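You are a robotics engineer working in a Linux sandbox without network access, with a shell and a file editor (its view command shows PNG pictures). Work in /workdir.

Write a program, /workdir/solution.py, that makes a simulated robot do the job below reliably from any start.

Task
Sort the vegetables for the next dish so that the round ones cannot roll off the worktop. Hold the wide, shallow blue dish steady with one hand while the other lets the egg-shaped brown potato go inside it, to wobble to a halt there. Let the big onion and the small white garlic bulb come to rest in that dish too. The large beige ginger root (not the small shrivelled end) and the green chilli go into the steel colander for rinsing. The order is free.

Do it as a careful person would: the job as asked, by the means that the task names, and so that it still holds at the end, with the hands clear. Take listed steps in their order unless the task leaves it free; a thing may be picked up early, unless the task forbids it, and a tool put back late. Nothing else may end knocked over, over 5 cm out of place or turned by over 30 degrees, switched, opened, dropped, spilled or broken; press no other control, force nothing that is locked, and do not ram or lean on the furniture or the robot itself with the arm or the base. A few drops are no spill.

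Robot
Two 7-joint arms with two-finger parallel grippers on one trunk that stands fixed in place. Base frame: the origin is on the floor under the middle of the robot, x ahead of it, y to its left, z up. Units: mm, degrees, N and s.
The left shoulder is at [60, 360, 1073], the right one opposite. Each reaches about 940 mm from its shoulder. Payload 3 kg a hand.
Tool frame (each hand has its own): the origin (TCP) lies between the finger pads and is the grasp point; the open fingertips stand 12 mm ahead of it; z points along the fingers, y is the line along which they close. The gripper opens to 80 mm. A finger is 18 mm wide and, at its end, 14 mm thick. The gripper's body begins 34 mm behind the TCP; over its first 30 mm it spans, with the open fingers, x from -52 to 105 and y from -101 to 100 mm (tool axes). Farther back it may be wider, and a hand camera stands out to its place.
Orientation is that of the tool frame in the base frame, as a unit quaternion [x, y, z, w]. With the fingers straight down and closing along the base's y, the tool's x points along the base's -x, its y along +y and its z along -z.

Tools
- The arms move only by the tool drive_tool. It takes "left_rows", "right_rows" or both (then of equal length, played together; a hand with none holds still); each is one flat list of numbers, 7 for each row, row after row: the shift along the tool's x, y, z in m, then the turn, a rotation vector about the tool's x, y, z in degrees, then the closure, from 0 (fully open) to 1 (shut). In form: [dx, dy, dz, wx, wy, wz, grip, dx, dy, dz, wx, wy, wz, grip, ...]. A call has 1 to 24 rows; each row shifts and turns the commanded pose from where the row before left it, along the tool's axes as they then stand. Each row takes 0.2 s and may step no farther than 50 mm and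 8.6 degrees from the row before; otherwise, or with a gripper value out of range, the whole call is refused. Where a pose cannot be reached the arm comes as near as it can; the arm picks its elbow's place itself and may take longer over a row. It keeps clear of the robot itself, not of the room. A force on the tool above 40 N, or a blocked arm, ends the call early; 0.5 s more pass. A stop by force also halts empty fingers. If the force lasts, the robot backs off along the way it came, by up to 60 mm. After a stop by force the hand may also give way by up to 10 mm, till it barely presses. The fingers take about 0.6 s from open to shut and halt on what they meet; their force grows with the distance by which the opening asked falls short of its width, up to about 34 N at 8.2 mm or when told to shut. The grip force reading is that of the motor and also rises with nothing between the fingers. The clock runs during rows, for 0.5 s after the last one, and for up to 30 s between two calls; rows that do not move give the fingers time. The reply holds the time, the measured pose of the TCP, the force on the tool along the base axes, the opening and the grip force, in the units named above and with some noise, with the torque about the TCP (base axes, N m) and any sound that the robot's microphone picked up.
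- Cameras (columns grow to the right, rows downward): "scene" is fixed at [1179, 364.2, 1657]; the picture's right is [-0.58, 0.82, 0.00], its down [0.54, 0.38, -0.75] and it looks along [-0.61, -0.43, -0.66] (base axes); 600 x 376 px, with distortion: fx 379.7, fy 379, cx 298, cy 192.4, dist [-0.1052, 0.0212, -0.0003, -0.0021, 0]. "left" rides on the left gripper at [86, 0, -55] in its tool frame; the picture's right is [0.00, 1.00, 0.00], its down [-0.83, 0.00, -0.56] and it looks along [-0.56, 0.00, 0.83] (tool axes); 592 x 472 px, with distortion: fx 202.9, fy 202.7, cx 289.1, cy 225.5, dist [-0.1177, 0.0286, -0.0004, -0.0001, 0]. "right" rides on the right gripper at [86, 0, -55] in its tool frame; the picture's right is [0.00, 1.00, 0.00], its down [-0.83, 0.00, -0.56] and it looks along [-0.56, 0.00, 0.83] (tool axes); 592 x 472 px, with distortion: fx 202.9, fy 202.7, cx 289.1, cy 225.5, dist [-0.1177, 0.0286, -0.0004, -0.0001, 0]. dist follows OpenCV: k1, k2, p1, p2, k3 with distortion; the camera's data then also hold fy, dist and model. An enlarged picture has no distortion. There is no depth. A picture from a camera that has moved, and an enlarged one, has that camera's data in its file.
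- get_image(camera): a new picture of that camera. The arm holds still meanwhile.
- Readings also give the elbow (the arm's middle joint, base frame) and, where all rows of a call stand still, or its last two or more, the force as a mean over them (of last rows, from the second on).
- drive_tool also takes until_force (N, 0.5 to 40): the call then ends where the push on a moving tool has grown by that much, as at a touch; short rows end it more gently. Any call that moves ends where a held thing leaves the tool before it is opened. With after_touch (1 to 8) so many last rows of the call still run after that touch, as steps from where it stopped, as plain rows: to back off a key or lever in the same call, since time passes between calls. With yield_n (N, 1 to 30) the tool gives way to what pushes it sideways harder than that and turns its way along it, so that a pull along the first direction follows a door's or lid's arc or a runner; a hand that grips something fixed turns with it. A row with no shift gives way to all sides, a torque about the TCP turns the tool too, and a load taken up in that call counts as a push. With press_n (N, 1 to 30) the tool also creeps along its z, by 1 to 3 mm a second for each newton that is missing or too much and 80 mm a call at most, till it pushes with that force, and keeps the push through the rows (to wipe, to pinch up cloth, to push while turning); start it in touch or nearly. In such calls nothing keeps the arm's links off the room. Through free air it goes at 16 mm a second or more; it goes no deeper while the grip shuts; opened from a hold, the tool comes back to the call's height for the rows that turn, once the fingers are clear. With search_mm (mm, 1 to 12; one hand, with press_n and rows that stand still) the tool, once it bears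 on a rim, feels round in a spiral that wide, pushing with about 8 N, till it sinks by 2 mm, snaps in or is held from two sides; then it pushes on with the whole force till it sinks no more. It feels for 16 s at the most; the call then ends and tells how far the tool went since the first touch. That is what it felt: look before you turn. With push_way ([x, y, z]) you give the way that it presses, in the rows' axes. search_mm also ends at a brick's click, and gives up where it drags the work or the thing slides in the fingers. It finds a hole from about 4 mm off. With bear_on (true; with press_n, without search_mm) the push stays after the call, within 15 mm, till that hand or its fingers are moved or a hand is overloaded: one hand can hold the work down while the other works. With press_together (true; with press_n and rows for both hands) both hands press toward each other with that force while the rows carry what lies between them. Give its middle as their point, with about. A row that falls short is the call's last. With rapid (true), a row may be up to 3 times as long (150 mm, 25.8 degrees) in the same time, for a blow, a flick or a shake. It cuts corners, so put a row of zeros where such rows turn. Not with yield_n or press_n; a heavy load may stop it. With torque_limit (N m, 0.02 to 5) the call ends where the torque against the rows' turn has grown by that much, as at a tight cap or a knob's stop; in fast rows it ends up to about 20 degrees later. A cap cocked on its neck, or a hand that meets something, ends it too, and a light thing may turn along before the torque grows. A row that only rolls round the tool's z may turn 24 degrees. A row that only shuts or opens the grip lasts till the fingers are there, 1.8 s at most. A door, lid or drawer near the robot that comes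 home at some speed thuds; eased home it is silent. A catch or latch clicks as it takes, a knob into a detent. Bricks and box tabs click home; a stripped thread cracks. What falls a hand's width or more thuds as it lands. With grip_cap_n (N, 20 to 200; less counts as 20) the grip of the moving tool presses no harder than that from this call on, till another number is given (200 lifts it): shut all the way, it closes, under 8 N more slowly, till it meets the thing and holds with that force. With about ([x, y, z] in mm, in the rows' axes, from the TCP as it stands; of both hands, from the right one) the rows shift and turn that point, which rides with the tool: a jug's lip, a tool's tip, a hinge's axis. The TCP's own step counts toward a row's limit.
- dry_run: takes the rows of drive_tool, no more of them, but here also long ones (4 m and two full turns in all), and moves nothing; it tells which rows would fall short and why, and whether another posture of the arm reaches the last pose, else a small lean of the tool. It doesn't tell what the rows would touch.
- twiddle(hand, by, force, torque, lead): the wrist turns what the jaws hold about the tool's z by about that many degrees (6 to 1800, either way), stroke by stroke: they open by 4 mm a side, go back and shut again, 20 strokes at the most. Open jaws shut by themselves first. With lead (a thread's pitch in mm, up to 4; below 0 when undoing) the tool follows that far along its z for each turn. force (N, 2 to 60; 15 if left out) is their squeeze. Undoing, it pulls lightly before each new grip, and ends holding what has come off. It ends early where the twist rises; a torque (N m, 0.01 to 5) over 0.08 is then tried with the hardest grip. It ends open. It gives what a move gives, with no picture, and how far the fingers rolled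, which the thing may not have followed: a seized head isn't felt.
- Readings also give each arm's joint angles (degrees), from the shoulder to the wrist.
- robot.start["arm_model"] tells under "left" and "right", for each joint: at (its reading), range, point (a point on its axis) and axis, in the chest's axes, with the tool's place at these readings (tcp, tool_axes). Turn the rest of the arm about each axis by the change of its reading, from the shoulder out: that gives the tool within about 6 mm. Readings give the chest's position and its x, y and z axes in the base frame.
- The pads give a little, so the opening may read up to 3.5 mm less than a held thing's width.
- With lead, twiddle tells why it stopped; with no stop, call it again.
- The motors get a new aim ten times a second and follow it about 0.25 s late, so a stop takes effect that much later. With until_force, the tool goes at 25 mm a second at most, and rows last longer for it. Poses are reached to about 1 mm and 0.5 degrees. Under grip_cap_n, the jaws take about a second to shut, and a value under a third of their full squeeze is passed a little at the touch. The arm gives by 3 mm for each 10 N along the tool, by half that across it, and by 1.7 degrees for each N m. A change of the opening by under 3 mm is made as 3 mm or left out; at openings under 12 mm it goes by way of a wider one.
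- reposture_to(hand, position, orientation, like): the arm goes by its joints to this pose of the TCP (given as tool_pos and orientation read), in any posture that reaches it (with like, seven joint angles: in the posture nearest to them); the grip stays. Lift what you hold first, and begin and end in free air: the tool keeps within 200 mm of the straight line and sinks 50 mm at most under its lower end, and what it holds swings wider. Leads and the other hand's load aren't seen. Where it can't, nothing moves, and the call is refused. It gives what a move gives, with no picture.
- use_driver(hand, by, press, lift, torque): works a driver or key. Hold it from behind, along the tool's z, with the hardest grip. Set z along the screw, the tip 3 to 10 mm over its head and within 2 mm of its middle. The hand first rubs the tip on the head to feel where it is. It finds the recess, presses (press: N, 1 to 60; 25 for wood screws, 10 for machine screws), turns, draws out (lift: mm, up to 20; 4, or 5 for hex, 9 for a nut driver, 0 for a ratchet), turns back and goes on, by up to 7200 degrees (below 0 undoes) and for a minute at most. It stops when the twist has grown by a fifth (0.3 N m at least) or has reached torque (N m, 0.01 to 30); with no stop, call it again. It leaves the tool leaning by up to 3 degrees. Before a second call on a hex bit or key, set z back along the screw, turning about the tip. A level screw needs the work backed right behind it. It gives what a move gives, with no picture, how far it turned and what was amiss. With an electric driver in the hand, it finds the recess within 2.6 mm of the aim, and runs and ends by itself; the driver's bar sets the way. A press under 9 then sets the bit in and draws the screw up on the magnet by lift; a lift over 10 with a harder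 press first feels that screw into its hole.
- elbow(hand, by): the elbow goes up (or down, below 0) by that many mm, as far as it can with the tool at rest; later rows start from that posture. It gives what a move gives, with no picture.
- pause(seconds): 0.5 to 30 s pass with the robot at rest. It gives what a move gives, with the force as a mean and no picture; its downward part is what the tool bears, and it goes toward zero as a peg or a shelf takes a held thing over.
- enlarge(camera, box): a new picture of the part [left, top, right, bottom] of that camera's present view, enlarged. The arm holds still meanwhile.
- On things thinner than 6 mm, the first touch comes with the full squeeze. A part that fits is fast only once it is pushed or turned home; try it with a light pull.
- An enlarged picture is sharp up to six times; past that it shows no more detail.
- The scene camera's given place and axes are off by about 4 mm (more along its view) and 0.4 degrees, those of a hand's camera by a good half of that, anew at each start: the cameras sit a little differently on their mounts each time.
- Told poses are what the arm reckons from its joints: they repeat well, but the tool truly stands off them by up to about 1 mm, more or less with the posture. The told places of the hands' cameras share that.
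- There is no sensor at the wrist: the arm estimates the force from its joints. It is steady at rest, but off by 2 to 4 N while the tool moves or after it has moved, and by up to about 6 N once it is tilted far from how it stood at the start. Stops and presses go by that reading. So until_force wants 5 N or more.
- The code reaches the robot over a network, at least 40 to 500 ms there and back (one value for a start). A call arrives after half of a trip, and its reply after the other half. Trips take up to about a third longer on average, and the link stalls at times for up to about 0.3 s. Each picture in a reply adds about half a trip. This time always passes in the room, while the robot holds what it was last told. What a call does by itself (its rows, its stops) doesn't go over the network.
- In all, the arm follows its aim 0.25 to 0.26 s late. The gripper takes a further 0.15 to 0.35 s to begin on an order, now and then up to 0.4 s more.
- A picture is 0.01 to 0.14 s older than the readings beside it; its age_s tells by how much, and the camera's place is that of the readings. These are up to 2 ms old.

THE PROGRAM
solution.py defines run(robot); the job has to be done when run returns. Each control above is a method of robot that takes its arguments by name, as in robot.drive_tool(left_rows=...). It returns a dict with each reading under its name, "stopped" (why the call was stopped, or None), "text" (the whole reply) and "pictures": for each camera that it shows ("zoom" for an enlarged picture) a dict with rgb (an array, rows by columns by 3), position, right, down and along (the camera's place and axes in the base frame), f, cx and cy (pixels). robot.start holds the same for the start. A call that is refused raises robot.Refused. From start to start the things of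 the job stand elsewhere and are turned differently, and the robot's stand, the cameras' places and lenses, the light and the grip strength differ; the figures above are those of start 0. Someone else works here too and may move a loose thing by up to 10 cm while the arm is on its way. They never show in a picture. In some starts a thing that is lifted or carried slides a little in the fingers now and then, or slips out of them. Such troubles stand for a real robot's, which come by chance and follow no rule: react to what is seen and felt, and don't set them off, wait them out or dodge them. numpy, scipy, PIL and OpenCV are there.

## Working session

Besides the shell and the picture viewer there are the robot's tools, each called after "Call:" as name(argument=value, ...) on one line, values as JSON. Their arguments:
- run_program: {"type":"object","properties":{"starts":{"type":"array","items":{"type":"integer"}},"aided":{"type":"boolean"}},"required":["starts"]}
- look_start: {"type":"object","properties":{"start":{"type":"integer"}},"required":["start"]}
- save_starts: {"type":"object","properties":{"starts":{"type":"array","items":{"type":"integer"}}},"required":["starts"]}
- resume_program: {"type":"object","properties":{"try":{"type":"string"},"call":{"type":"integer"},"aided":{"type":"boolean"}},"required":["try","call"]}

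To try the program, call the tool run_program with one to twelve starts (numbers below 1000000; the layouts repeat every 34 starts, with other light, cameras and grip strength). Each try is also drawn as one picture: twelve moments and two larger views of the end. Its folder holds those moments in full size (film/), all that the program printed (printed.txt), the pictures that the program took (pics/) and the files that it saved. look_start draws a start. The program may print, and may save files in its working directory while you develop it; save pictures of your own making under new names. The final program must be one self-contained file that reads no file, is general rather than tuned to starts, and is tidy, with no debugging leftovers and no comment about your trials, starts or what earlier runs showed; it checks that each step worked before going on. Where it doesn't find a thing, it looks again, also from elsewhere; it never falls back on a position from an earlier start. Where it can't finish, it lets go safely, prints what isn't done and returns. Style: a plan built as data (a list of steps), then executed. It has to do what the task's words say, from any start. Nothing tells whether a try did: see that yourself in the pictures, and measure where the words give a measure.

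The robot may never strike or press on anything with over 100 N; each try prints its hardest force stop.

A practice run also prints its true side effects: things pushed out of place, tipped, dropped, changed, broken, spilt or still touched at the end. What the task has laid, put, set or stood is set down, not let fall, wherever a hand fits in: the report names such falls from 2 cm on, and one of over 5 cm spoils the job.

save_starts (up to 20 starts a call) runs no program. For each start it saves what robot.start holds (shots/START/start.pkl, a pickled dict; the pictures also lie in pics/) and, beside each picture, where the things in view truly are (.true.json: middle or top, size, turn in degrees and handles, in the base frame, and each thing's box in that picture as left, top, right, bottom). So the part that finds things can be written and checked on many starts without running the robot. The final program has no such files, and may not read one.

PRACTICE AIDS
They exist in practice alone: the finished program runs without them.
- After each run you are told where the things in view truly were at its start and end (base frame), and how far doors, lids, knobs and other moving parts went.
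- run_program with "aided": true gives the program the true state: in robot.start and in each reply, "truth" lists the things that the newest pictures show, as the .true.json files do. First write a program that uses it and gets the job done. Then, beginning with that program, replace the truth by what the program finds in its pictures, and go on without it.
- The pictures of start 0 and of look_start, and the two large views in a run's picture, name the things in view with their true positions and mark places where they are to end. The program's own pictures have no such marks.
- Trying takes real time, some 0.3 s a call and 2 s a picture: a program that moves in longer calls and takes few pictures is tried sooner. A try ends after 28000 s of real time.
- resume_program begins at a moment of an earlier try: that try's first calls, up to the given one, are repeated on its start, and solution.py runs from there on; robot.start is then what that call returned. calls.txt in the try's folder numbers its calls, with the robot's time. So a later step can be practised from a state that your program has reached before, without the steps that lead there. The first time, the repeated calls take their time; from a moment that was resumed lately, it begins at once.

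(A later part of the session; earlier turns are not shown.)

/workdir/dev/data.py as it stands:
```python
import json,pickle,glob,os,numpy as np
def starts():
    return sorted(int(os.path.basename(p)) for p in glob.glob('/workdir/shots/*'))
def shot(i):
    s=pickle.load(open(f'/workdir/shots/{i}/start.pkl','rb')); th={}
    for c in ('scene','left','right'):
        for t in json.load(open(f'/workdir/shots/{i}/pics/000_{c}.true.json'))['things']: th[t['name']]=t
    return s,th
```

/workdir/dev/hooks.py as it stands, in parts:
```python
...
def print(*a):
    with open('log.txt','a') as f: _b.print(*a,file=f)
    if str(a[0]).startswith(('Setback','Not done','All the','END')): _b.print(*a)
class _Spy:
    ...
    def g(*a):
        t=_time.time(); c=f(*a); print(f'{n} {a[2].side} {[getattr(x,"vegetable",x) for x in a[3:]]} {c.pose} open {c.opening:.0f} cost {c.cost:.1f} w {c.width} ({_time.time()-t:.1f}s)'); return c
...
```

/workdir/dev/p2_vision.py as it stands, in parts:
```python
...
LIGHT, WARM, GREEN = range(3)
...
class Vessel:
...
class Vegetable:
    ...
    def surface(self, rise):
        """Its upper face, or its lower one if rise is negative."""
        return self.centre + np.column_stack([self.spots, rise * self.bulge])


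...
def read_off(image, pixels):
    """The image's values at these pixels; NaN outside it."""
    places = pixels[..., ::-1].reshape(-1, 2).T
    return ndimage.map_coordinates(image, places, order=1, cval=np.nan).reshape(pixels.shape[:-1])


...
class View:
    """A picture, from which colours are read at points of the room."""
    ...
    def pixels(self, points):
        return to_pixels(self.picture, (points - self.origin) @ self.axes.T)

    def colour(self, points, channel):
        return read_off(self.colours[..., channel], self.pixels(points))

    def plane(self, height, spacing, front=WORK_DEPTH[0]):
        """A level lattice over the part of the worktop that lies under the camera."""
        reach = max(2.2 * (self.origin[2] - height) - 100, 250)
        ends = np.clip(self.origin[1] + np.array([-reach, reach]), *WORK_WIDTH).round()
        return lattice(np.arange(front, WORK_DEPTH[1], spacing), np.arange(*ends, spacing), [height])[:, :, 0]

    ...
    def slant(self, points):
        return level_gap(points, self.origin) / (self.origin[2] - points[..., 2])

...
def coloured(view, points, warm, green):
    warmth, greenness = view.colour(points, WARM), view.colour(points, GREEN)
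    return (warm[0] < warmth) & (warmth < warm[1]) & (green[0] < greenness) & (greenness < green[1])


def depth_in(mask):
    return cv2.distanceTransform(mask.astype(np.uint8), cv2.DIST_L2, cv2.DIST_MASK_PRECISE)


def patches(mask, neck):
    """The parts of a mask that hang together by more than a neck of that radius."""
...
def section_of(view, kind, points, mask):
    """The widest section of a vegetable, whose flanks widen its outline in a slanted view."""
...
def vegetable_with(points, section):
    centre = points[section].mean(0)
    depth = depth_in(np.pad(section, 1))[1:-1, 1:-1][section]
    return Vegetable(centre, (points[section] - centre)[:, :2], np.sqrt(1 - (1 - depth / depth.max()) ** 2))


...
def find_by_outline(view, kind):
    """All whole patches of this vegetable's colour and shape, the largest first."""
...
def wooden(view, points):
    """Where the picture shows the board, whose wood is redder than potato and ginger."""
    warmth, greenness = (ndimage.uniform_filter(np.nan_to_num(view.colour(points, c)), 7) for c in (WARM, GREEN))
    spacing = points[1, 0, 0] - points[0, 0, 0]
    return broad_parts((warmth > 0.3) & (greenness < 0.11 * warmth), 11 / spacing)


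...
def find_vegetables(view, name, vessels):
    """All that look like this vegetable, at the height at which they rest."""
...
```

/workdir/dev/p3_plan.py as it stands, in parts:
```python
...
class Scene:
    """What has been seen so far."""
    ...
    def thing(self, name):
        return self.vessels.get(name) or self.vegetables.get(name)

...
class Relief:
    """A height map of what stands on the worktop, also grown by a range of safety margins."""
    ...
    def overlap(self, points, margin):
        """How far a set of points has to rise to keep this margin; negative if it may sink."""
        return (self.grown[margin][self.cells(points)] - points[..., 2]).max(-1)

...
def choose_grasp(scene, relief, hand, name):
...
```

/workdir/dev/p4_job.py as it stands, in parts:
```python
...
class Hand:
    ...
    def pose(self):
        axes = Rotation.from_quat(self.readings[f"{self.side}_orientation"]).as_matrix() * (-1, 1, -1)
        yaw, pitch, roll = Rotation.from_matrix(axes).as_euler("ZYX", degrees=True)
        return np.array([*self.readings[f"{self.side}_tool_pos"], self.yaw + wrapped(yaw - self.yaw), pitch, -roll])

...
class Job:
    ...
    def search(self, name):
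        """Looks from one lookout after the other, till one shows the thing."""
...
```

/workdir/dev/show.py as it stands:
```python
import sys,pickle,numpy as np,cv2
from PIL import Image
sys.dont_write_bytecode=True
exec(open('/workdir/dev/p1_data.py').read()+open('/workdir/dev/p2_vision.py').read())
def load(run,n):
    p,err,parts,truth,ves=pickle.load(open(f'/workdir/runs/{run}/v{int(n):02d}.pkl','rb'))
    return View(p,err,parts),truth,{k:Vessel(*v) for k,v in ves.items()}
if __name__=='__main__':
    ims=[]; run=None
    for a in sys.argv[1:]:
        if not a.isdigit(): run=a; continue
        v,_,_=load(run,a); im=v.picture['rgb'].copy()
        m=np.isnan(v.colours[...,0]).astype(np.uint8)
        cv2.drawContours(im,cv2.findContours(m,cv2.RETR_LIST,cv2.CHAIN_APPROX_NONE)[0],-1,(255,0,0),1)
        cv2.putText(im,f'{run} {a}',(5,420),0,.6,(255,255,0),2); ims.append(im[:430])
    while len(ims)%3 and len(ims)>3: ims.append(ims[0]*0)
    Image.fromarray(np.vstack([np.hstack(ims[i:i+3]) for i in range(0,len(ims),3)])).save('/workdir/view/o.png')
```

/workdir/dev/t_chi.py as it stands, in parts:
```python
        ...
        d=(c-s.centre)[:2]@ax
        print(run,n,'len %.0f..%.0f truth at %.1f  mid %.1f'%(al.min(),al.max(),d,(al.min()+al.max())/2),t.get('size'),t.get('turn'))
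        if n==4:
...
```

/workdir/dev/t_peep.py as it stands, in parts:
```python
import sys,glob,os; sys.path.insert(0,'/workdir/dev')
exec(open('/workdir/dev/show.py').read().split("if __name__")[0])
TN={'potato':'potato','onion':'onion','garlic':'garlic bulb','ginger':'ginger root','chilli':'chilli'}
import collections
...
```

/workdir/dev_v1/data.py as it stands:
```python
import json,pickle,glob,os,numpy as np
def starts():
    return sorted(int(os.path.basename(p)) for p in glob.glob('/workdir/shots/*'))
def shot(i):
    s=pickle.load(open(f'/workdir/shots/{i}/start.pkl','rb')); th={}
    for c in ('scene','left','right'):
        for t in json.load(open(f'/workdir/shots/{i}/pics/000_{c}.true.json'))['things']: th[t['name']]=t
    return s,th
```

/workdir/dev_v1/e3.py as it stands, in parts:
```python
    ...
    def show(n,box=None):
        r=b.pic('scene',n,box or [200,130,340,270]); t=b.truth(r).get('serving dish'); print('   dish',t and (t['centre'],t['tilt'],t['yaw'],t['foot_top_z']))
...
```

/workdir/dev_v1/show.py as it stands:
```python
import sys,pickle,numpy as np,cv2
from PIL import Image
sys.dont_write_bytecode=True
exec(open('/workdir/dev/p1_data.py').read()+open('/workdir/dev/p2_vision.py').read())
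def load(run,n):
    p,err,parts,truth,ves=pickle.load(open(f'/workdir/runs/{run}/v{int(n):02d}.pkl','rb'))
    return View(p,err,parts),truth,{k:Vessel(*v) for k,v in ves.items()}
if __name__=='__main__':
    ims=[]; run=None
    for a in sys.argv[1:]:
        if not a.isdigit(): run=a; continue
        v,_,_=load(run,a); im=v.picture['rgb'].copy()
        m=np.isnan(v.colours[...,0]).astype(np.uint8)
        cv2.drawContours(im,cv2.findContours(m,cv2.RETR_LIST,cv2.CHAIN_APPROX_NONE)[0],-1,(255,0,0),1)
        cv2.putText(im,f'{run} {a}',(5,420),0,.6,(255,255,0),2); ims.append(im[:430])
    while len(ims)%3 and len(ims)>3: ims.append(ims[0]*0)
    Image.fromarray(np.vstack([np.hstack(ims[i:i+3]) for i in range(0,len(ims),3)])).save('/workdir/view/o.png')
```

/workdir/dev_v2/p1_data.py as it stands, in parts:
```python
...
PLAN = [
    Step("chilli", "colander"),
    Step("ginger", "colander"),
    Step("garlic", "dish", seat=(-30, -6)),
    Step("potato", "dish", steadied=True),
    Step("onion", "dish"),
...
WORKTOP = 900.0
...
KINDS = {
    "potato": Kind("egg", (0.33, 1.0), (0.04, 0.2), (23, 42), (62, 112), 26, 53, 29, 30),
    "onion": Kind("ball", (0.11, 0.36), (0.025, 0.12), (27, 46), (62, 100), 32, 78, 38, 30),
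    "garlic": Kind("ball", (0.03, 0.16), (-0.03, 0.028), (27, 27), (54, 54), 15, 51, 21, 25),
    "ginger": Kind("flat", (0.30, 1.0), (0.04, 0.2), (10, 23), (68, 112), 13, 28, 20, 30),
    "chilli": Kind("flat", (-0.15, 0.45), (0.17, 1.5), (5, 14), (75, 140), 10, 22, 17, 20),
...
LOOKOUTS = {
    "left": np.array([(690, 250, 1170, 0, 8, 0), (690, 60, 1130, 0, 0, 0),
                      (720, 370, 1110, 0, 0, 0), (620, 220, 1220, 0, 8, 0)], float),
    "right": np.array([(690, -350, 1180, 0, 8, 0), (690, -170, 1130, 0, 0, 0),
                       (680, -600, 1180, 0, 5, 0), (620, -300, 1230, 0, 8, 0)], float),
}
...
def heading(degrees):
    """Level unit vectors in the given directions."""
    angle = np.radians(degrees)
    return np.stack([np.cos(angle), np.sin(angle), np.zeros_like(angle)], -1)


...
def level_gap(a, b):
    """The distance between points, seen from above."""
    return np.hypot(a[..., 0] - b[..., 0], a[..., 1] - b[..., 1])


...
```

```bash
cd /workdir; awk '/== Step\(vegetable=.ginger/{f=1} f' runs/014_start16/log.txt | cut -c1-190 | head -75; grep -h SCENE runs/014_*/log.txt | tr '\n' ';' | cut -c1-3000
```

```text
== Step(vegetable='ginger', vessel='colander', seat=None, steadied=False)
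choose_grasp right ['ginger'] [ 698.6 -239.5  920.   110.     0.     0. ] open 80 cost 19.8 w 63.28226749288197 (0.1s)
choose_grasp right ['ginger'] [ 698.6 -239.5  920.   110.     0.     0. ] open 80 cost 19.8 w 63.28226749288197 (0.1s)
  #32 t52.5 r n17  -> [ 698.3 -237.7 1065.3  110.1   -0.1    0.1] w80.0 g0.0 F[0.5, -2.2, -0.1] j[-1, 18, 14, 95, -5, 67, -96] el-344 
LOOK v13 right ginger~[0.9 2.7]
  SCENE v14 (array([-0.2, -0.2]), '')
choose_grasp right ['ginger'] [ 701.  -239.6  920.   110.     0.     0. ] open 80 cost 18.7 w 65.24802054364488 (0.1s)
  #35 t55.0 r n5  -> [ 700.6 -240.1  985.1  110.    -0.1    0.2] w80.0 g0.0 F[-0.7, -0.5, 0.7] j[-1, 23, 13, 101, -6, 57, -96] el-345 
   truth moved ginger [ 701. -242.  914.] [ 700. -249.  914.] tilt 0
LOOK v15 right ginger~[1.7 6. ]
   truth moved ginger [ 700. -249.  914.] [ 689. -312.  914.] tilt 0
  SCENE v16 (array([0. , 0.2]), '')
choose_grasp right ['ginger'] [ 700.9 -243.2  920.   105.     0.     0. ] open 80 cost 18.3 w 64.76968690646005 (0.1s)
  #38 t56.9 r n3  -> [ 701.  -243.1  985.4  105.    -0.    -0.2] w80.0 g0.0 F[0.1, 0.3, 0.9] j[-1, 23, 13, 100, -6, 57, -91] el-345 
  #39 t60.2 r n8 {'until_force': 7.0} -> [ 701.2 -243.3  920.5  105.    -0.    -0.2] w80.0 g0.0 F[-0.1, -1.5, 1.7] j[0, 28, 12, 103, -7, 50, -90] el-345 
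  #40 t62.0 r n1 {'grip_cap_n': 30} -> [ 701.2 -243.3  920.5  105.    -0.    -0.2] w0.0 g25.5 F[-0.1, -1.5, 1.6] j[0, 28, 12, 103, -7, 50, -90] el-345 
  #41 t63.1 r n3  -> [ 701.2 -243.3  920.6  105.    -0.    -0.2] w0.0 g25.1 F[-0.2, -1.4, 1.7] j[0, 28, 12, 103, -7, 50, -90] el-345 
Setback: the fingers didn't close on the ginger as they should
  #42 t64.3 r n1  -> [ 701.2 -243.3  920.6  105.    -0.    -0.2] w13.0 g0.1 F[-0.2, -1.5, 1.7] j[0, 28, 12, 103, -7, 50, -90] el-345 
  #43 t66.4 r n8  -> [ 700.2 -243.2 1064.7  105.    -0.1   -0.2] w13.0 g0.0 F[-0.5, -1.3, -1.2] j[-1, 19, 14, 95, -5, 67, -92] el-345 
  #44 t68.0 r n1  -> [ 700.3 -243.2 1064.5  105.    -0.1   -0.2] w79.8 g0.1 F[-0.6, -1.3, -1.2] j[-1, 19, 14, 95, -5, 67, -92] el-345 
  #45 t72.0 r n17  -> [ 690.2 -349.5 1180.2    0.2    7.8   -0. ] w79.8 g0.1 F[0.1, -1.1, 0.3] j[1, 19, 0, 75, 0, 94, 1] el-357 
   truth moved ginger [ 689. -312.  914.] [ 685. -339.  914.] tilt 0
LOOK v17 left dish~[-1.2  2.5] garlic~[-0.2  0.2] onion~[-0.1 -0.8] potato~[ 1.1 -1.6]
LOOK v18 right chilli@col~[-1.2 -3.6] colander~[-1.   0.5] dish~[0.  1.5] ginger~[ 4.3 12.1]
  SCENE v19 (array([0., 0.]), '')
== Step(vegetable='ginger', vessel='colander', seat=None, steadied=False)
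choose_grasp right ['ginger'] [ 685.  -312.6  928.7  -90.   -20.    12. ] open 80 cost 85.6 w 58.0 (0.7s)
choose_grasp right ['ginger'] [ 685.  -312.6  928.7  -90.   -20.    12. ] open 80 cost 85.6 w 58.0 (0.7s)
  #49 t80.2 r n20  -> [ 685.6 -313.4 1064.8  -90.   -19.8   12. ] w79.8 g0.1 F[-0.7, 0.1, 1.3] j[18, 24, -11, 85, -13, 86, 103] el-310 
LOOK v20 right ginger~[0.6 7.3]
  SCENE v21 (array([-0.2, -1.8]), '')
choose_grasp right ['ginger'] [ 688.2 -317.5  928.7  -95.   -20.    12. ] open 80 cost 92.7 w 63.68530292404496 (0.8s)
  #52 t83.1 r n4  -> [ 688.1 -317.5  993.8  -94.8  -20.4   11.9] w79.8 g0.0 F[-1.0, 0.0, 0.7] j[18, 29, -12, 89, -12, 79, 108] el-306 
LOOK v22 right
  #54 t85.1 r n5  -> [ 688.  -317.7 1044.   -95.2  -20.3   11.9] w79.8 g0.1 F[-0.5, -0.8, -0.6] j[18, 27, -12, 85, -12, 86, 107] el-309 
LOOK v23 right ginger~[0.8 7.1]
  SCENE v24 (array([-0.5, -1.2]), '')
choose_grasp right ['ginger'] [ 688.2 -317.7  928.7  -95.   -20.    12. ] open 80 cost 92.6 w 63.68530292404496 (0.8s)
  #57 t87.7 r n3  -> [ 688.  -317.2 1065.1  -94.7  -20.    12. ] w79.8 g0.0 F[-0.6, -0.5, -1.7] j[18, 26, -12, 83, -12, 88, 106] el-310 
LOOK v25 right ginger~[0.7 6.9]
  SCENE v26 (array([-0.5, -1.2]), '')
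choose_grasp right ['ginger'] [ 688.1 -317.9  928.7  -95.   -20.    12. ] open 80 cost 94.7 w 63.685302924044954 (0.8s)
  #60 t90.7 r n4  -> [ 688.  -318.3  992.8  -95.3  -20.2   12.2] w79.8 g0.0 F[-0.3, -0.6, 1.3] j[18, 29, -12, 89, -11, 80, 108] el-307 
LOOK v27 right
  #62 t92.6 r n5  -> [ 688.  -318.5 1043.   -95.3  -20.1   12.1] w79.8 g0.1 F[-1.2, -0.3, -1.7] j[18, 27, -12, 85, -11, 86, 107] el-309 
LOOK v28 right ginger~[0.5 6.9]
  SCENE v29 (array([ 0., -2.]), '')
choose_grasp right ['ginger'] [ 688.1 -317.9  928.7  -95.   -20.    12. ] open 80 cost 94.2 w 63.68530292404496 (0.9s)
  #65 t95.3 r n3  -> [ 687.9 -317.4 1065.2  -94.9  -19.7   11.6] w79.8 g0.0 F[-0.7, -0.3, -0.5] j[18, 26, -12, 83, -11, 88, 106] el-310 
LOOK v30 right ginger~[0.6 7.1]
  SCENE v31 (array([-0.5, -1.2]), '')
choose_grasp right ['ginger'] [ 688.2 -317.7  928.7  -95.   -20.    12. ] open 80 cost 94.4 w 63.68530292404496 (0.7s)
  #68 t98.1 r n4  -> [ 687.6 -317.8  993.5  -94.8  -20.    12.2] w79.8 g0.1 F[0.0, -1.0, 0.8] j[18, 29, -12, 89, -11, 80, 108] el-306 
LOOK v32 right
  #70 t100.1 r n5  -> [ 687.5 -318.1 1043.6  -94.8  -20.1   12.1] w79.8 g0.0 F[0.7, -0.3, -0.9] j[18, 26, -12, 85, -11, 85, 106] el-309 
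LOOK v33 right ginger~[0.5 7. ]
  SCENE v34 (array([-0.5, -1.2]), '')
choose_grasp right ['ginger'] [ 688.2 -317.8  928.7  -95.   -20.    12. ] open 80 cost 94.2 w 63.68530292404496 (0.8s)
  #73 t102.7 r n3  -> [ 688.2 -317.7 1065.2  -95.3  -20.1   12.1] w79.8 g0.0 F[-1.4, 0.0, 0.0] j[19, 26, -12, 82, -11, 88, 106] el-309 
LOOK v35 right ginger~[0.7 6.8]
  SCENE v36 (array([ 0., -2.]), '')
choose_grasp right ['ginger'] [ 688.6 -318.   928.7  -95.   -20.    12. ] open 80 cost 94.6 w 64.59434187938905 (0.7s)
Setback: the ginger doesn't stay where it is
  #76 t108.9 r n21  -> [ 690.8 -350.4 1180.2    0.2    8.    -0.2] w79.8 g0.1 F[-0.2, -1.3, -0.2] j[1, 20, 0, 75, 0, 94, 0] el-357 
LOOK v37 left dish~[-1.2  2.5] garlic~[-0.5 -0.2] onion~[-0.2 -0.8] potato~[ 1.1 -1.6]
LOOK v38 right chilli@col~[-1.4 -4.1] colander~[-1.   0.5] dish~[0.2 1.2] ginger~[ 4.2 12.1]
  SCENE v39 (array([0., 0.]), '')
== Step(vegetable='ginger', vessel='colander', seat=None, steadied=False)
choose_grasp right ['ginger'] [ 685.  -312.5  928.7  -90.   -20.    12. ] open 80 cost 85.6 w 58.0 (0.8s)
choose_grasp right ['ginger'] [ 685.  -312.5  928.7  -90.   -20.    12. ] open 80 cost 85.6 w 58.0 (0.7s)
  #80 t117.2 r n20  -> [ 685.2 -313.1 1065.1  -89.9  -20.    12.2] w79.8 g0.0 F[-0.2, -0.3, 1.0] j[19, 24, -11, 85, -13, 86, 103] el-310 
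LOOK v40 right ginger~[0.7 7.1]
  SCENE v41 (array([-0.5, -1.5]), '')
choose_grasp right ['ginger'] [ 688.2 -317.7  928.7  -95.   -20.    12. ] open 80 cost 92.8 w 63.68530292404496 (0.8s)
  SCENE v03 (array([ 1.2, -4. ]), 'raw');  SCENE v05 (array([ 0.2, -1. ]), '');  SCENE v07 (array([ 0.2, -0.8]), '');  SCENE v14 (array([-0.2, -0.2]), '');  SCENE v16 (array([0. , 0.2]), '');  SCENE v19 (array([0., 0.]), '');  SCENE v21 (array([-0.2, -1.8]), '');  SCENE v24 (array([-0.5, -1.2]), '');  SCENE v26 (array([-0.5, -1.2]), '');  SCENE v29 (array([ 0., -2.]), '');  SCENE v31 (array([-0.5, -1.2]), '');  SCENE v34 (array([-0.5, -1.2]), '');  SCENE v36 (array([ 0., -2.]), '');  SCENE v39 (array([0., 0.]), '');  SCENE v41 (array([-0.5, -1.5]), '');  SCENE v44 (array([ 0., -2.]), '');  SCENE v46 (array([-0.2, -1.2]), '');  SCENE v49 (array([ 0., -2.]), '');  SCENE v51 (array([-0.2, -1.2]), '');  SCENE v54 (array([-0.5, -1.2]), '');  SCENE v56 (array([-0.5, -1.2]), '');  SCENE v59 (array([0., 0.]), '');  SCENE v68 (array([0. , 0.2]), '');  SCENE v70 (array([ 0. , -0.2]), '');  SCENE v85 (array([-2.8, -1. ]), '');  SCENE v88 (array([-2.2, -1.5]), '');  SCENE v90 (array([-2.8, -1. ]), '');  SCENE v93 (array([-2.2, -1.5]), '');  SCENE v95 (array([-2.2, -1.5]), '');  SCENE v98 (array([-2.8, -0.8]), '');  SCENE v100 (array([-2.2, -1.5]), '');  SCENE v103 (array([-0.2,  0.5]), '');  SCENE v105 (array([-0.2, -1.8]), '');  SCENE v108 (array([-0.5, -1.2]), '');  SCENE v110 (array([ 0., -2.]), '');  SCENE v113 (array([-0.5, -1.2]), '');  SCENE v115 (array([ 0., -2.]), '');  SCENE v118 (array([ 0., -2.]), '');  SCENE v120 (array([-0.5, -1.2]), '');  SCENE v123 (array([ 0.2, -0.2]), '');  SCENE v125 (array([-0.2, -1.8]), '');  SCENE v128 (array([-0.5, -1.2]), '');  SCENE v130 (array([ 0., -2.]),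 '');  SCENE v133 (array([-0.5, -1.2]), '');  SCENE v135 (array([-0.5, -1.2]), '');  SCENE v138 (array([-0.5, -1.2]), '');  SCENE v140 (array([-0.2, -1.2]), '');  SCENE v143 (array([0., 0.]), '');  SCENE v03 (array([6.5, 3.5]), 'raw');  SCENE v05 (array([0., 0.]), '');  SCENE v07 (array([-0.5,  0.2]), '');  SCENE v14 (array([-0.8, -0.5]), '');  SCENE v16 (array([-0.8, -0.5]), '');  SCENE v31 (array([1. , 0.8]), '');  SCENE v33 (array([1. , 0.8]), '');  SCENE v03 (array([  1.2, -12.8]), 'raw');  SCENE v05 (array([-0.2,  0.5]), '');  SCENE v07 (array([-0.2,  0.5]), '');  SCENE v14 None;  SCENE v16 None;  SCENE v30 (array([1.5, 3. ]), '');  SCENE v32 (array([1.5, 3. ]), '');  SCENE v03 (array([-13.,  -3.]), 'raw');  SCENE v05 (array([1.2, 4.2]), '');  SCENE v07 (array([0.8, 4. ]), '');  SCENE v14 (array([3.5, 6. ]), '');  SCENE v16 (array([2.8, 9. ]), '');  SCENE v30 (array([1. , 5.2]), '');  SCENE v32 (array([1.2, 5.2]), '');
```

```bash
cd /workdir; python3 dev/show.py 014_start16 18 20 22
```

```text
(no output)
```

View /workdir/view/o.png

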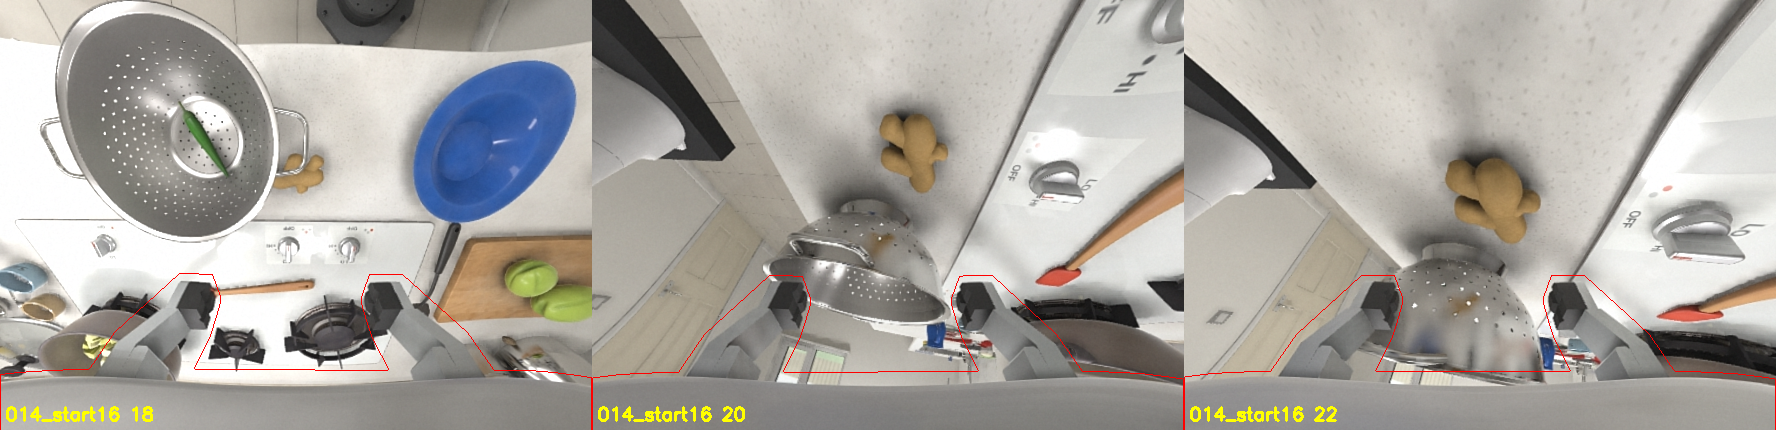

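```bash
cd /workdir; cat > dev/t_dbg.py <<'EOF'
import sys; sys.path.insert(0,'/workdir/dev')
exec(open('/workdir/dev/show.py').read().split("if __name__")[0])
np.set_printoptions(precision=1,suppress=True,linewidth=200)
run,name=sys.argv[1:3]; kind=KINDS[name]; tiles=[]
TN={'potato':'potato','onion':'onion','garlic':'garlic bulb','ginger':'ginger root','chilli':'chilli'}
for n in sys.argv[3:]:
    view,tr,ves=load(run,n); c=np.array(tr[TN[name]]['centre'],float); print(n,'origin',view.origin,'truth',c,'slant',view.slant(c))
    points=view.plane(WORKTOP+kind.waist,1.0); m0=coloured(view,points,kind.warm,kind.green); w=wooden(view,points)
    mask=m0&~w if kind.warm[0]>0.25 else m0
    mask=ndimage.binary_fill_holes(ndimage.binary_closing(mask,iterations=2))
    in_view=depth_in(np.pad(np.isfinite(view.colour(points,LIGHT)),1))[1:-1,1:-1]>4
    sec=np.zeros_like(mask)
    for window,patch in patches(mask,0.55*kind.core[0]):
        section=section_of(view,kind,points[window],patch)
        if section.sum()<50: continue
        seen=vegetable_with(points[window],section)
        if level_gap(seen.centre,c)>80: continue
        sec[window]|=section
        print('   core %.1f'%depth_in(np.pad(section,1)).max(),'inview',in_view[window][patch].all(),'len %.0f'%np.ptp(seen.spots@heading(np.arange(0,180,10))[:,:2].T,axis=0).max(),'plump %.2f'%(patch.sum()/cv2.contourArea(cv2.convexHull(np.argwhere(patch)))),seen.centre)
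    print('   found',[(s.centre,s.vessel) for s in find_vegetables(view,name,ves)])
    px=view.pixels(points); im=np.stack([np.nan_to_num(read_off(view.picture['rgb'][...,k].astype(float),px)) for k in range(3)],-1).astype(np.uint8)
    i,j=(c-points[0,0])[:2].astype(int); sl=(slice(max(i-90,0),i+90),slice(max(j-90,0),j+90))
    im=cv2.resize(im[sl],None,fx=3,fy=3)
    for m,col in ((m0,(0,255,0)),(w,(0,0,255)),(sec,(255,0,0))):
        cv2.drawContours(im,cv2.findContours(cv2.resize(m[sl].astype(np.uint8),None,fx=3,fy=3),cv2.RETR_LIST,cv2.CHAIN_APPROX_NONE)[0],-1,col,1)
    t=np.zeros((540,540,3),np.uint8); t[:im.shape[0],:im.shape[1]]=im; tiles.append(t)
Image.fromarray(np.hstack(tiles)).save('/workdir/view/o.png')
EOF
python3 dev/t_dbg.py 014_start16 ginger 18 20 22
```

```text
18 origin [ 613.7 -350.8 1244.7] truth [ 685. -339.  914.] slant 0.21862114321303935
   core 10.4 inview True len 33 plump 1.05 [ 665.5 -343.7  913. ]
   core 16.4 inview True len 89 plump 0.78 [ 689.3 -326.9  913. ]
   core 7.1 inview True len 17 plump 1.08 [ 670.8 -349.7  913. ]
   found [(array([ 689.3, -326.9,  913. ]), None)]
20 origin [ 696.7 -215.6 1084.7] truth [ 685. -339.  914.] slant 0.7261974785672357
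   core 22.1 inview True len 90 plump 0.89 [ 685.6 -331.7  913. ]
   found [(array([ 685.6, -331.7,  913. ]), None)]
22 origin [ 707.4 -220.9 1013. ] truth [ 685. -339.  914.] slant 1.214562890678456
   core 23.7 inview True len 85 plump 0.91 [ 685.1 -331.   913. ]
   found []
```

View /workdir/view/o.png

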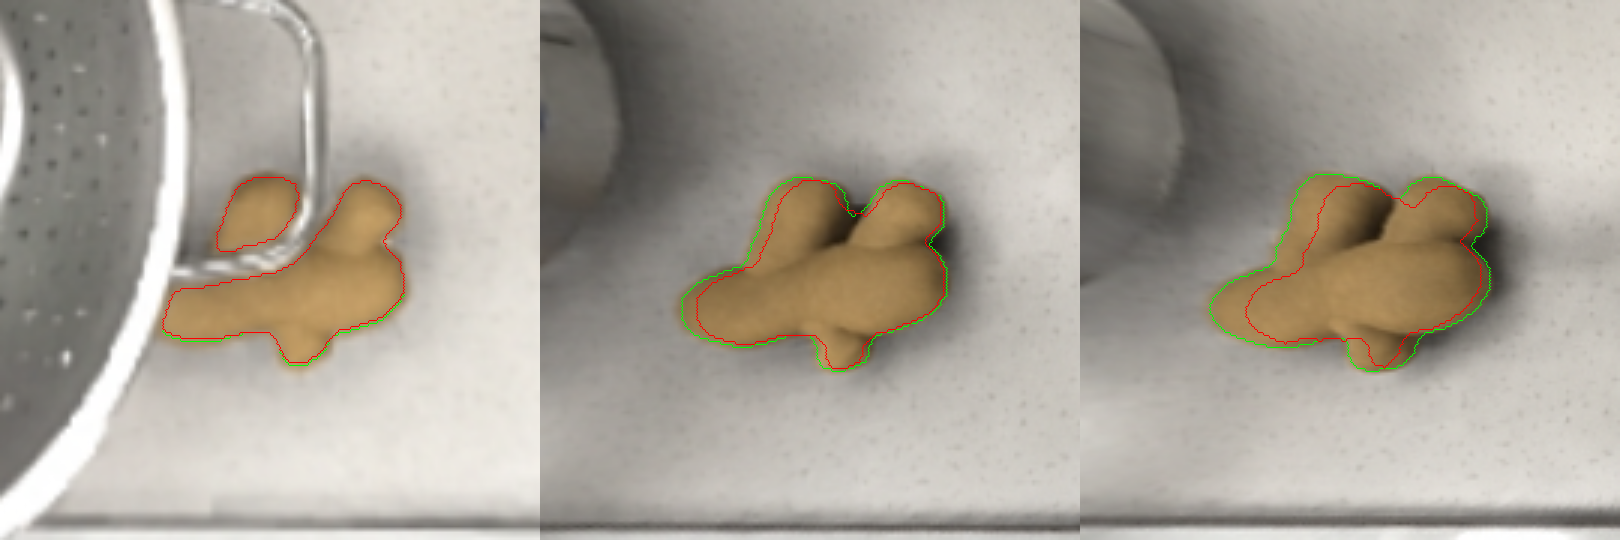

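```bash
cd /workdir; cat > dev/t_moves.py <<'EOF'
import re,glob,numpy as np,sys
for f in sorted(glob.glob('/workdir/runs/0*/log.txt')):
    held=set(); step=None; out=[]; t=0
    for l in open(f):
        m=re.match(r"== Step\(vegetable='(\w+)",l)
        if m: step=m[1]
        m=re.match(r"  #\d+ t([\d.]+)",l)
        if m: t=float(m[1])
        if 'grip_cap' in l and step:
            w=float(re.search(r' w([\d.-]+) g',l)[1])
            if w>5 and not (step=='potato' and w<40): held.add(step)
        m=re.match(r"   truth moved (\w+) \[(.*?)\] \[(.*?)\]",l)
        if m and m[1] not in held:
            a,b=[np.array(x.split(),float) for x in m.groups()[1:]]
            out.append(f"{m[1]} {a[:2]}->{b[:2]} d{np.linalg.norm(a-b):.0f} step {step} t{t}")
    if out: print(f.split('/')[-2],*out,sep='\n    ')
EOF
python3 dev/t_moves.py
cat > dev/t_core.py <<'EOF'
import sys,glob; sys.path.insert(0,'/workdir/dev')
exec(open('/workdir/dev/show.py').read().split("if __name__")[0])
import collections,dataclasses
R=collections.defaultdict(list); wide=dataclasses.replace(KINDS['ginger'],core=(10,45),length=(50,130))
for run in sorted(glob.glob('/workdir/runs/01[34]*')):
    for f in sorted(glob.glob(run+'/v*.pkl'))[:45]:
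        if len(pickle.load(open(f,'rb'))[2])!=18: continue
        v,tr,ves=load(run.split('/')[-1],f[-6:-4])
        if v.origin[2]>1500: continue
        for n,tn in (('ginger','ginger root'),('potato','potato')):
            if tn not in tr: continue
            c=np.array(tr[tn]['centre'],float)
            if v.slant(c)>1.35 or c[2]>930: continue
            for s in find_by_outline(v,dataclasses.replace(wide,waist=KINDS[n].waist)):
                if level_gap(s.centre,c)<20:
                    m=np.zeros((200,200),np.uint8); ij=(s.spots+100).round().astype(int); m[ij[:,0],ij[:,1]]=1
                    R[n].append((round(float(depth_in(m).max()),1),round(float(v.slant(c)),1),len(ij)))
for k in R:
    s=sorted(R[k]); print(k,len(s),s[:5],s[-8:])
EOF
python3 dev/t_core.py
```

```text
011_start2
    dish [690.   0.]->[726.  54.] d65 step potato t122.1
011_start4
    ginger [ 818. -310.]->[ 787. -265.] d55 step ginger t76.4
    ginger [ 787. -265.]->[ 770. -239.] d31 step ginger t79.5
013_start11
    ginger [ 719. -373.]->[ 660. -344.] d66 step ginger t53.4
013_start15
    colander [ 680. -430.]->[ 686. -377.] d53 step chilli t8.9
    colander [ 686. -377.]->[ 714. -422.] d53 step chilli t33.0
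013_start9
    ginger [ 764. -260.]->[ 744. -191.] d72 step ginger t81.7
014_start16
    ginger [ 701. -242.]->[ 700. -249.] d7 step ginger t55.0
    ginger [ 700. -249.]->[ 689. -312.] d64 step ginger t55.0
    ginger [ 689. -312.]->[ 685. -339.] d27 step ginger t72.0Traceback (most recent call last):
  File "/workdir/dev/t_core.py", line 8, in <module>
    v,tr,ves=load(run.split('/')[-1],f[-6:-4])
             ~~~~^^^^^^^^^^^^^^^^^^^^^^^^^^^^^
  File "<string>", line 6, in load
FileNotFoundError: [Errno 2] No such file or directory: '/workdir/runs/014_start16/v00.pkl'
```

```bash
cd /workdir; sed -i "s/sorted(glob.glob(run+'\/v\*.pkl'))/sorted(glob.glob(run+'\/v??.pkl'))/" dev/t_core.py dev/t_peep.py; python3 dev/t_core.py; python3 - <<'EOF'
import sys; sys.path.insert(0,'/workdir/dev'); sys.dont_write_bytecode=True
from data import *
for i in range(20):
    s,th=shot(i); c=np.array(th['colander']['centre']); d=np.array(th['serving dish']['centre'])
    f=lambda n:f"{n[:3]} {np.array(th[n]['centre'][:2],int)} rc{np.linalg.norm((th[n]['centre']-c)[:2]):.0f} rd{np.linalg.norm((th[n]['centre']-d)[:2]):.0f}"
    print(i,'col',c[:2],th['colander']['yaw'],'dish',d[:2],*[f(n) for n in ('ginger root','chilli')],*[f"{n[:3]} rd{np.linalg.norm((th[n]['centre']-d)[:2]):.0f}" for n in ('potato','onion','garlic bulb')])
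EOF
```

```text
potato 67 [(28.3, 1.3, 4288), (28.4, 0.6, 4354), (28.6, 0.6, 4419), (28.9, 0.6, 4365), (29.3, 1.1, 3962)] [(31.1, 0.5, 4484), (31.2, 0.1, 4689), (31.3, 0.3, 4635), (31.3, 0.3, 4640), (31.3, 0.4, 4555), (31.4, 0.5, 4478), (32.0, 0.3, 4747), (32.0, 0.3, 4756)]
ginger 95 [(13.4, 0.7, 1132), (13.5, 0.7, 1122), (16.4, 0.2, 2313), (16.5, 0.2, 2326), (16.6, 0.7, 1664)] [(23.6, 0.9, 3145), (23.7, 1.2, 3028), (23.7, 1.2, 3028), (23.7, 1.2, 3057), (24.0, 1.0, 3445), (24.1, 0.9, 3408), (25.1, 0.9, 3230), (25.1, 0.9, 3239)]
0 col [ 630. -480.] -90.0 dish [640. -50.] gin [ 710 -256] rc238 rd218 chi [ 560 -240] rc250 rd206 pot rd370 oni rd291 gar rd160
1 col [ 680. -530.] -90.0 dish [ 690. -100.] gin [ 780 -328] rc225 rd245 chi [ 649 -305] rc227 rd209 pot rd459 oni rd487 gar rd250
2 col [ 680. -430.] -90.0 dish [690.   0.] gin [ 740 -200] rc238 rd206 chi [ 620 -220] rc218 rd231 pot rd443 oni rd317 gar rd212
3 col [ 630. -480.] -90.0 dish [640. -50.] gin [ 717 -231] rc264 rd197 chi [ 619 -244] rc236 rd195 pot rd414 oni rd331 gar rd214
4 col [ 697. -596.] 94.0 dish [691. -86.] gin [ 818 -310] rc311 rd257 chi [ 665 -266] rc332 rd182 pot rd199 oni rd430 gar rd302
5 col [ 680. -480.] -90.0 dish [632. -45.] gin [ 716 -222] rc260 rd196 chi [ 581 -239] rc261 rd201 pot rd297 oni rd442 gar rd389
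6 col [ 680. -530.] -90.0 dish [ 690. -100.] gin [ 763 -320] rc226 rd232 chi [ 625 -298] rc238 rd208 pot rd404 oni rd257 gar rd193
7 col [ 730. -480.] -90.0 dish [740. -50.] gin [ 821 -237] rc259 rd204 chi [ 705 -243] rc238 rd196 pot rd227 oni rd394 gar rd345
8 col [ 680. -430.] -90.0 dish [667. -12.] gin [ 783 -204] rc248 rd224 chi [ 629 -168] rc267 rd161 pot rd482 oni rd277 gar rd223
9 col [ 730. -480.] -90.0 dish [740. -50.] gin [ 764 -260] rc223 rd211 chi [ 660 -240] rc250 rd206 pot rd355 oni rd434 gar rd215
10 col [ 630. -530.] -90.0 dish [ 640. -100.] gin [ 735 -290] rc262 rd212 chi [ 547 -336] rc211 rd254 pot rd292 oni rd295 gar rd180
11 col [ 656. -601.] 86.0 dish [690. -50.] gin [ 719 -373] rc237 rd324 chi [ 634 -227] rc375 rd186 pot rd495 oni rd307 gar rd226
12 col [ 680. -480.] -90.0 dish [690. -50.] gin [ 713 -262] rc220 rd213 chi [ 591 -252] rc245 rd225 pot rd316 oni rd385 gar rd187
13 col [ 698. -514.] 87.0 dish [715. -16.] gin [ 813 -246] rc292 rd250 chi [ 685 -254] rc260 rd240 pot rd448 oni rd214 gar rd328
14 col [ 630. -480.] -90.0 dish [640. -50.] gin [ 701 -263] rc228 rd222 chi [ 590 -247] rc236 rd203 pot rd389 oni rd280 gar rd271
15 col [ 680. -430.] -90.0 dish [690.   0.] gin [ 744 -189] rc249 rd197 chi [ 599 -238] rc208 rd255 pot rd379 oni rd501 gar rd265
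16 col [ 630. -480.] -90.0 dish [640. -50.] gin [ 701 -242] rc248 rd201 chi [ 618 -240] rc240 rd191 pot rd390 oni rd436 gar rd290
17 col [ 630. -480.] -90.0 dish [640. -50.] gin [ 679 -258] rc227 rd212 chi [ 560 -240] rc250 rd206 pot rd219 oni rd266 gar rd394
18 col [ 680. -480.] -90.0 dish [680. -25.] gin [ 763 -260] rc235 rd249 chi [ 639 -249] rc235 rd228 pot rd444 oni rd267 gar rd355
19 col [ 608. -529.] 91.0 dish [640. -50.] gin [ 672 -256] rc280 rd208 chi [ 543 -258] rc279 rd230 pot rd299 oni rd374 gar rd195
```

```bash
cd /workdir; sed -i 's/(0.04, 0.2), (23, 42), (62, 112)/(0.04, 0.2), (26.5, 42), (62, 112)/; s/(0.04, 0.2), (10, 23), (68, 112)/(0.04, 0.2), (10, 26.5), (68, 112)/' dev/p1_data.py
cat > dev/mc.py <<'EOF'
import sys,time,types,pickle,os,copy; sys.path.insert(0,'/workdir/dev'); sys.dont_write_bytecode=True
exec(''.join(open(f'/workdir/dev/{f}.py').read() for f in ('p1_data','p2_vision','p3_plan','p4_job')))
np.set_printoptions(precision=0,suppress=True,linewidth=200)
from data import shot
from scipy.spatial import cKDTree
TN={'potato':'potato','onion':'onion','garlic':'garlic bulb','ginger':'ginger root','chilli':'chilli'}
def load(run,n):
    p,err,parts,truth,ves=pickle.load(open(f'/workdir/runs/{run}/v{int(n):02d}.pkl','rb')); return View(p,err,parts),truth
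def rot(a): a=np.radians(a); return np.array([[np.cos(a),-np.sin(a)],[np.sin(a),np.cos(a)]])
SH={}
for n,(run,k) in {'potato':('010_start0',16),'garlic':('012_start6',33),'onion':('012_start6',42),'ginger':('014_start16',13),'chilli':('013_start8',3)}.items():
    v,tr=load(run,k); s=find_vegetables(v,n,{})[0]; t=tr[TN[n]]
    SH[n]=((s.spots+(s.centre-t['centre'])[:2])@rot(t['yaw']),s.bulge)
def veg(n,xy,yaw):
    sp=SH[n][0]@rot(yaw).T; m=sp.mean(0)
    return Vegetable(np.array([*(np.array(xy)+m),WORKTOP+KINDS[n].waist]),sp-m,SH[n][1])
LAY={}
def layout(i):
    if i not in LAY:
        s,th=shot(i); off=th['left burner knob']['centre'][0]-827 if 'left burner knob' in th else None
        if off is None: off={0:0}.get(i, round((min(th['colander']['centre'][0],th['serving dish']['centre'][0])-630)/50+.2)*50)
        sc=Scene(vessels={'dish':Vessel(np.array([*th['serving dish']['centre'][:2],944.])),'colander':Vessel(np.array([*th['colander']['centre'][:2],1022.]),th['colander']['yaw']%180)},
                 vegetables={n:veg(n,th[m]['centre'][:2],th[m]['yaw']) for n,m in TN.items()},board=808.+off,wall=590)
        LAY[i]=(sc,off)
    return copy.deepcopy(LAY[i])
def legal(sc,off,name):
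    pts={n:s.centre[:2]+s.spots[::7] for n,s in sc.vegetables.items()}
    for n,p in pts.items():
        if n==name and (p[:,0].min()<505+off or p[:,0].max()>(765 if p[:,1].mean()<-100 else 805)+off or p[:,1].max()>540): return False
        if np.linalg.norm(p-sc.vessels['colander'].centre[:2],axis=1).min()<(75 if KINDS[n].shape=='flat' else 100): return False
        if np.linalg.norm(p-sc.vessels['dish'].centre[:2],axis=1).min()<(75 if KINDS[n].shape=='flat' else 117): return False
        if name in pts and n!=name and cKDTree(p).query(pts[name])[0].min()<4: return False
    if name in sc.vessels:
        x=sc.vessels[name].centre[0]
        if x<560+off or x>715+off or level_gap(sc.vessels['dish'].centre,sc.vessels['colander'].centre)<240: return False
    return True
def moved(i,name,rng):
    for _ in range(200):
        sc,off=layout(i); d=heading(rng.uniform(0,360))*rng.uniform(50,100); t=sc.thing(name); t.centre=t.centre+d
        if legal(sc,off,name): return sc
H=lambda side,pose,**k: types.SimpleNamespace(side=side,pose=np.array(pose,float),**k)
if __name__=='__main__':
    who,what,N=sys.argv[1],sys.argv[2],int(sys.argv[3]); rng=np.random.default_rng(1); res=[]
    for k in range(N):
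        i=k%20; sc=moved(i,who,rng)
        if sc is None: continue
        for st in PLAN:
            if st.vegetable==what: break
            sc.vegetables.pop(st.vegetable)
        side='right' if what in('ginger','chilli') else 'left'; h=H(side,LOOKOUTS[side][0]); s=sc.vegetables[what]
        rel=Relief(sc,None,what); t=time.time()
        try: g=choose_grasp(sc,rel,h,what)
        except Setback: g=None
        under=rel.overlap(s.surface(0),0)>0
        res.append((g.cost if g else np.inf,under))
        if g is None or g.cost>60: print(k,i,'rc %.0f rd %.0f'%(level_gap(s.centre,sc.vessels['colander'].centre),level_gap(s.centre,sc.vessels['dish'].centre)),'under' if under else '',g and (g.pose[3:],round(g.cost),round(g.width),'off %.0f'%level_gap(g.pose,s.centre)),'%.1fs'%(time.time()-t))
    r=np.array(res); print(who,what,len(r),'none',np.isinf(r[:,0]).mean().round(3),'>60',(r[:,0]>60).mean().round(3),'under',r[:,1].mean().round(3))
EOF
(python3 dev/mc.py ginger ginger 120 > /tmp/a.txt &  python3 dev/mc.py chilli chilli 120 > /tmp/b.txt; wait); cat /tmp/a.txt; tail -30 /tmp/b.txt
```

```text
2 2 rc 162 rd 284 under (array([-95., -10.,  12.]), 85, 60, 'off 14') 0.6s
6 6 rc 148 rd 283 under None 0.5s
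9 9 rc 152 rd 282 under None 0.6s
15 15 rc 175 rd 256 under (array([-65., -20.,  12.]), 66, 67, 'off 17') 0.4s
20 0 rc 178 rd 262 under (array([-100.,    0.,   12.]), 76, 67, 'off 15') 0.4s
22 2 rc 177 rd 259 under (array([110.,  20., -12.]), 77, 63, 'off 11') 0.6s
29 9 rc 170 rd 262 under (array([30., 20., 12.]), 104, 67, 'off 18') 0.6s
31 11 rc 170 rd 383 under None 0.7s
32 12 rc 178 rd 266 under (array([70., 20., 12.]), 71, 60, 'off 14') 0.4s
37 17 rc 167 rd 269 under None 0.7s
38 18 rc 162 rd 307 under None 0.5s
45 5 rc 313 rd 126 under None 0.5s
46 6 rc 184 rd 248  (array([30., 10., 12.]), 67, 62, 'off 14') 0.4s
54 14 rc 137 rd 297 under None 0.5s
57 17 rc 144 rd 295 under None 0.7s
66 6 rc 153 rd 281 under None 0.4s
68 8 rc 153 rd 277 under None 0.6s
72 12 rc 183 rd 261 under (array([15., 20., 12.]), 86, 64, 'off 2') 0.4s
74 14 rc 154 rd 279 under None 0.5s
80 0 rc 319 rd 129 under None 0.4s
87 7 rc 171 rd 275 under (array([-90., -10.,   0.]), 68, 65, 'off 9') 0.4s
89 9 rc 150 rd 306 under None 0.4s
94 14 rc 168 rd 267 under None 0.5s
100 0 rc 166 rd 275 under (array([-95., -10.,   0.]), 85, 67, 'off 16') 0.4s
106 6 rc 150 rd 303 under None 0.4s
114 14 rc 151 rd 279 under None 0.5s
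ginger ginger 120 none 0.133 >60 0.217 under 0.467
7 7 rc 177 rd 257  (array([-70., -20.,  12.]), 99, 51, 'off 22') 0.6s
9 9 rc 177 rd 259 under (array([60., 20.,  0.]), 66, 26, 'off 16') 0.6s
14 14 rc 161 rd 269 under None 0.8s
15 15 rc 143 rd 293 under None 0.7s
22 2 rc 128 rd 305 under None 0.8s
28 8 rc 338 rd 94 under (array([120.,  20.,  12.]), 150, 47, 'off 2') 0.7s
30 10 rc 136 rd 300 under None 0.6s
32 12 rc 226 rd 209  (array([-60.,   0.,   0.]), 92, 56, 'off 20') 0.6s
36 16 rc 153 rd 277 under None 0.7s
44 4 rc 426 rd 84 under None 0.6s
46 6 rc 169 rd 277 under (array([-75., -10.,   0.]), 81, 45, 'off 18') 0.6s
47 7 rc 175 rd 256 under (array([-90., -20., -12.]), 120, 35, 'off 17') 0.5s
50 10 rc 132 rd 323 under None 0.6s
68 8 rc 334 rd 89 under (array([120.,  20.,  12.]), 139, 45, 'off 13') 0.7s
70 10 rc 158 rd 293 under (array([-60., -10.,   0.]), 72, 51, 'off 20') 0.5s
75 15 rc 156 rd 275 under None 0.7s
77 17 rc 152 rd 291 under None 0.7s
81 1 rc 171 rd 302  (array([-75., -10.,   0.]), 68, 44, 'off 12') 0.4s
93 13 rc 176 rd 323 under (array([-85., -20.,  12.]), 94, 33, 'off 16') 0.7s
101 1 rc 143 rd 287 under None 0.6s
102 2 rc 172 rd 258  None 0.8s
104 4 rc 396 rd 114 under None 0.6s
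106 6 rc 142 rd 290 under None 0.7s
108 8 rc 322 rd 106 under None 0.7s
109 9 rc 175 rd 264 under (array([70., 20.,  0.]), 81, 22, 'off 15') 0.7s
110 10 rc 161 rd 269  None 0.7s
112 12 rc 219 rd 218  (array([60., 10., 12.]), 60, 19, 'off 11') 0.3s
115 15 rc 154 rd 287 under (array([-70., -20., -12.]), 103, 50, 'off 22') 0.7s
118 18 rc 182 rd 273 under (array([-55., -10.,  12.]), 70, 20, 'off 14') 0.7s
chilli chilli 120 none 0.133 >60 0.275 under 0.45
```

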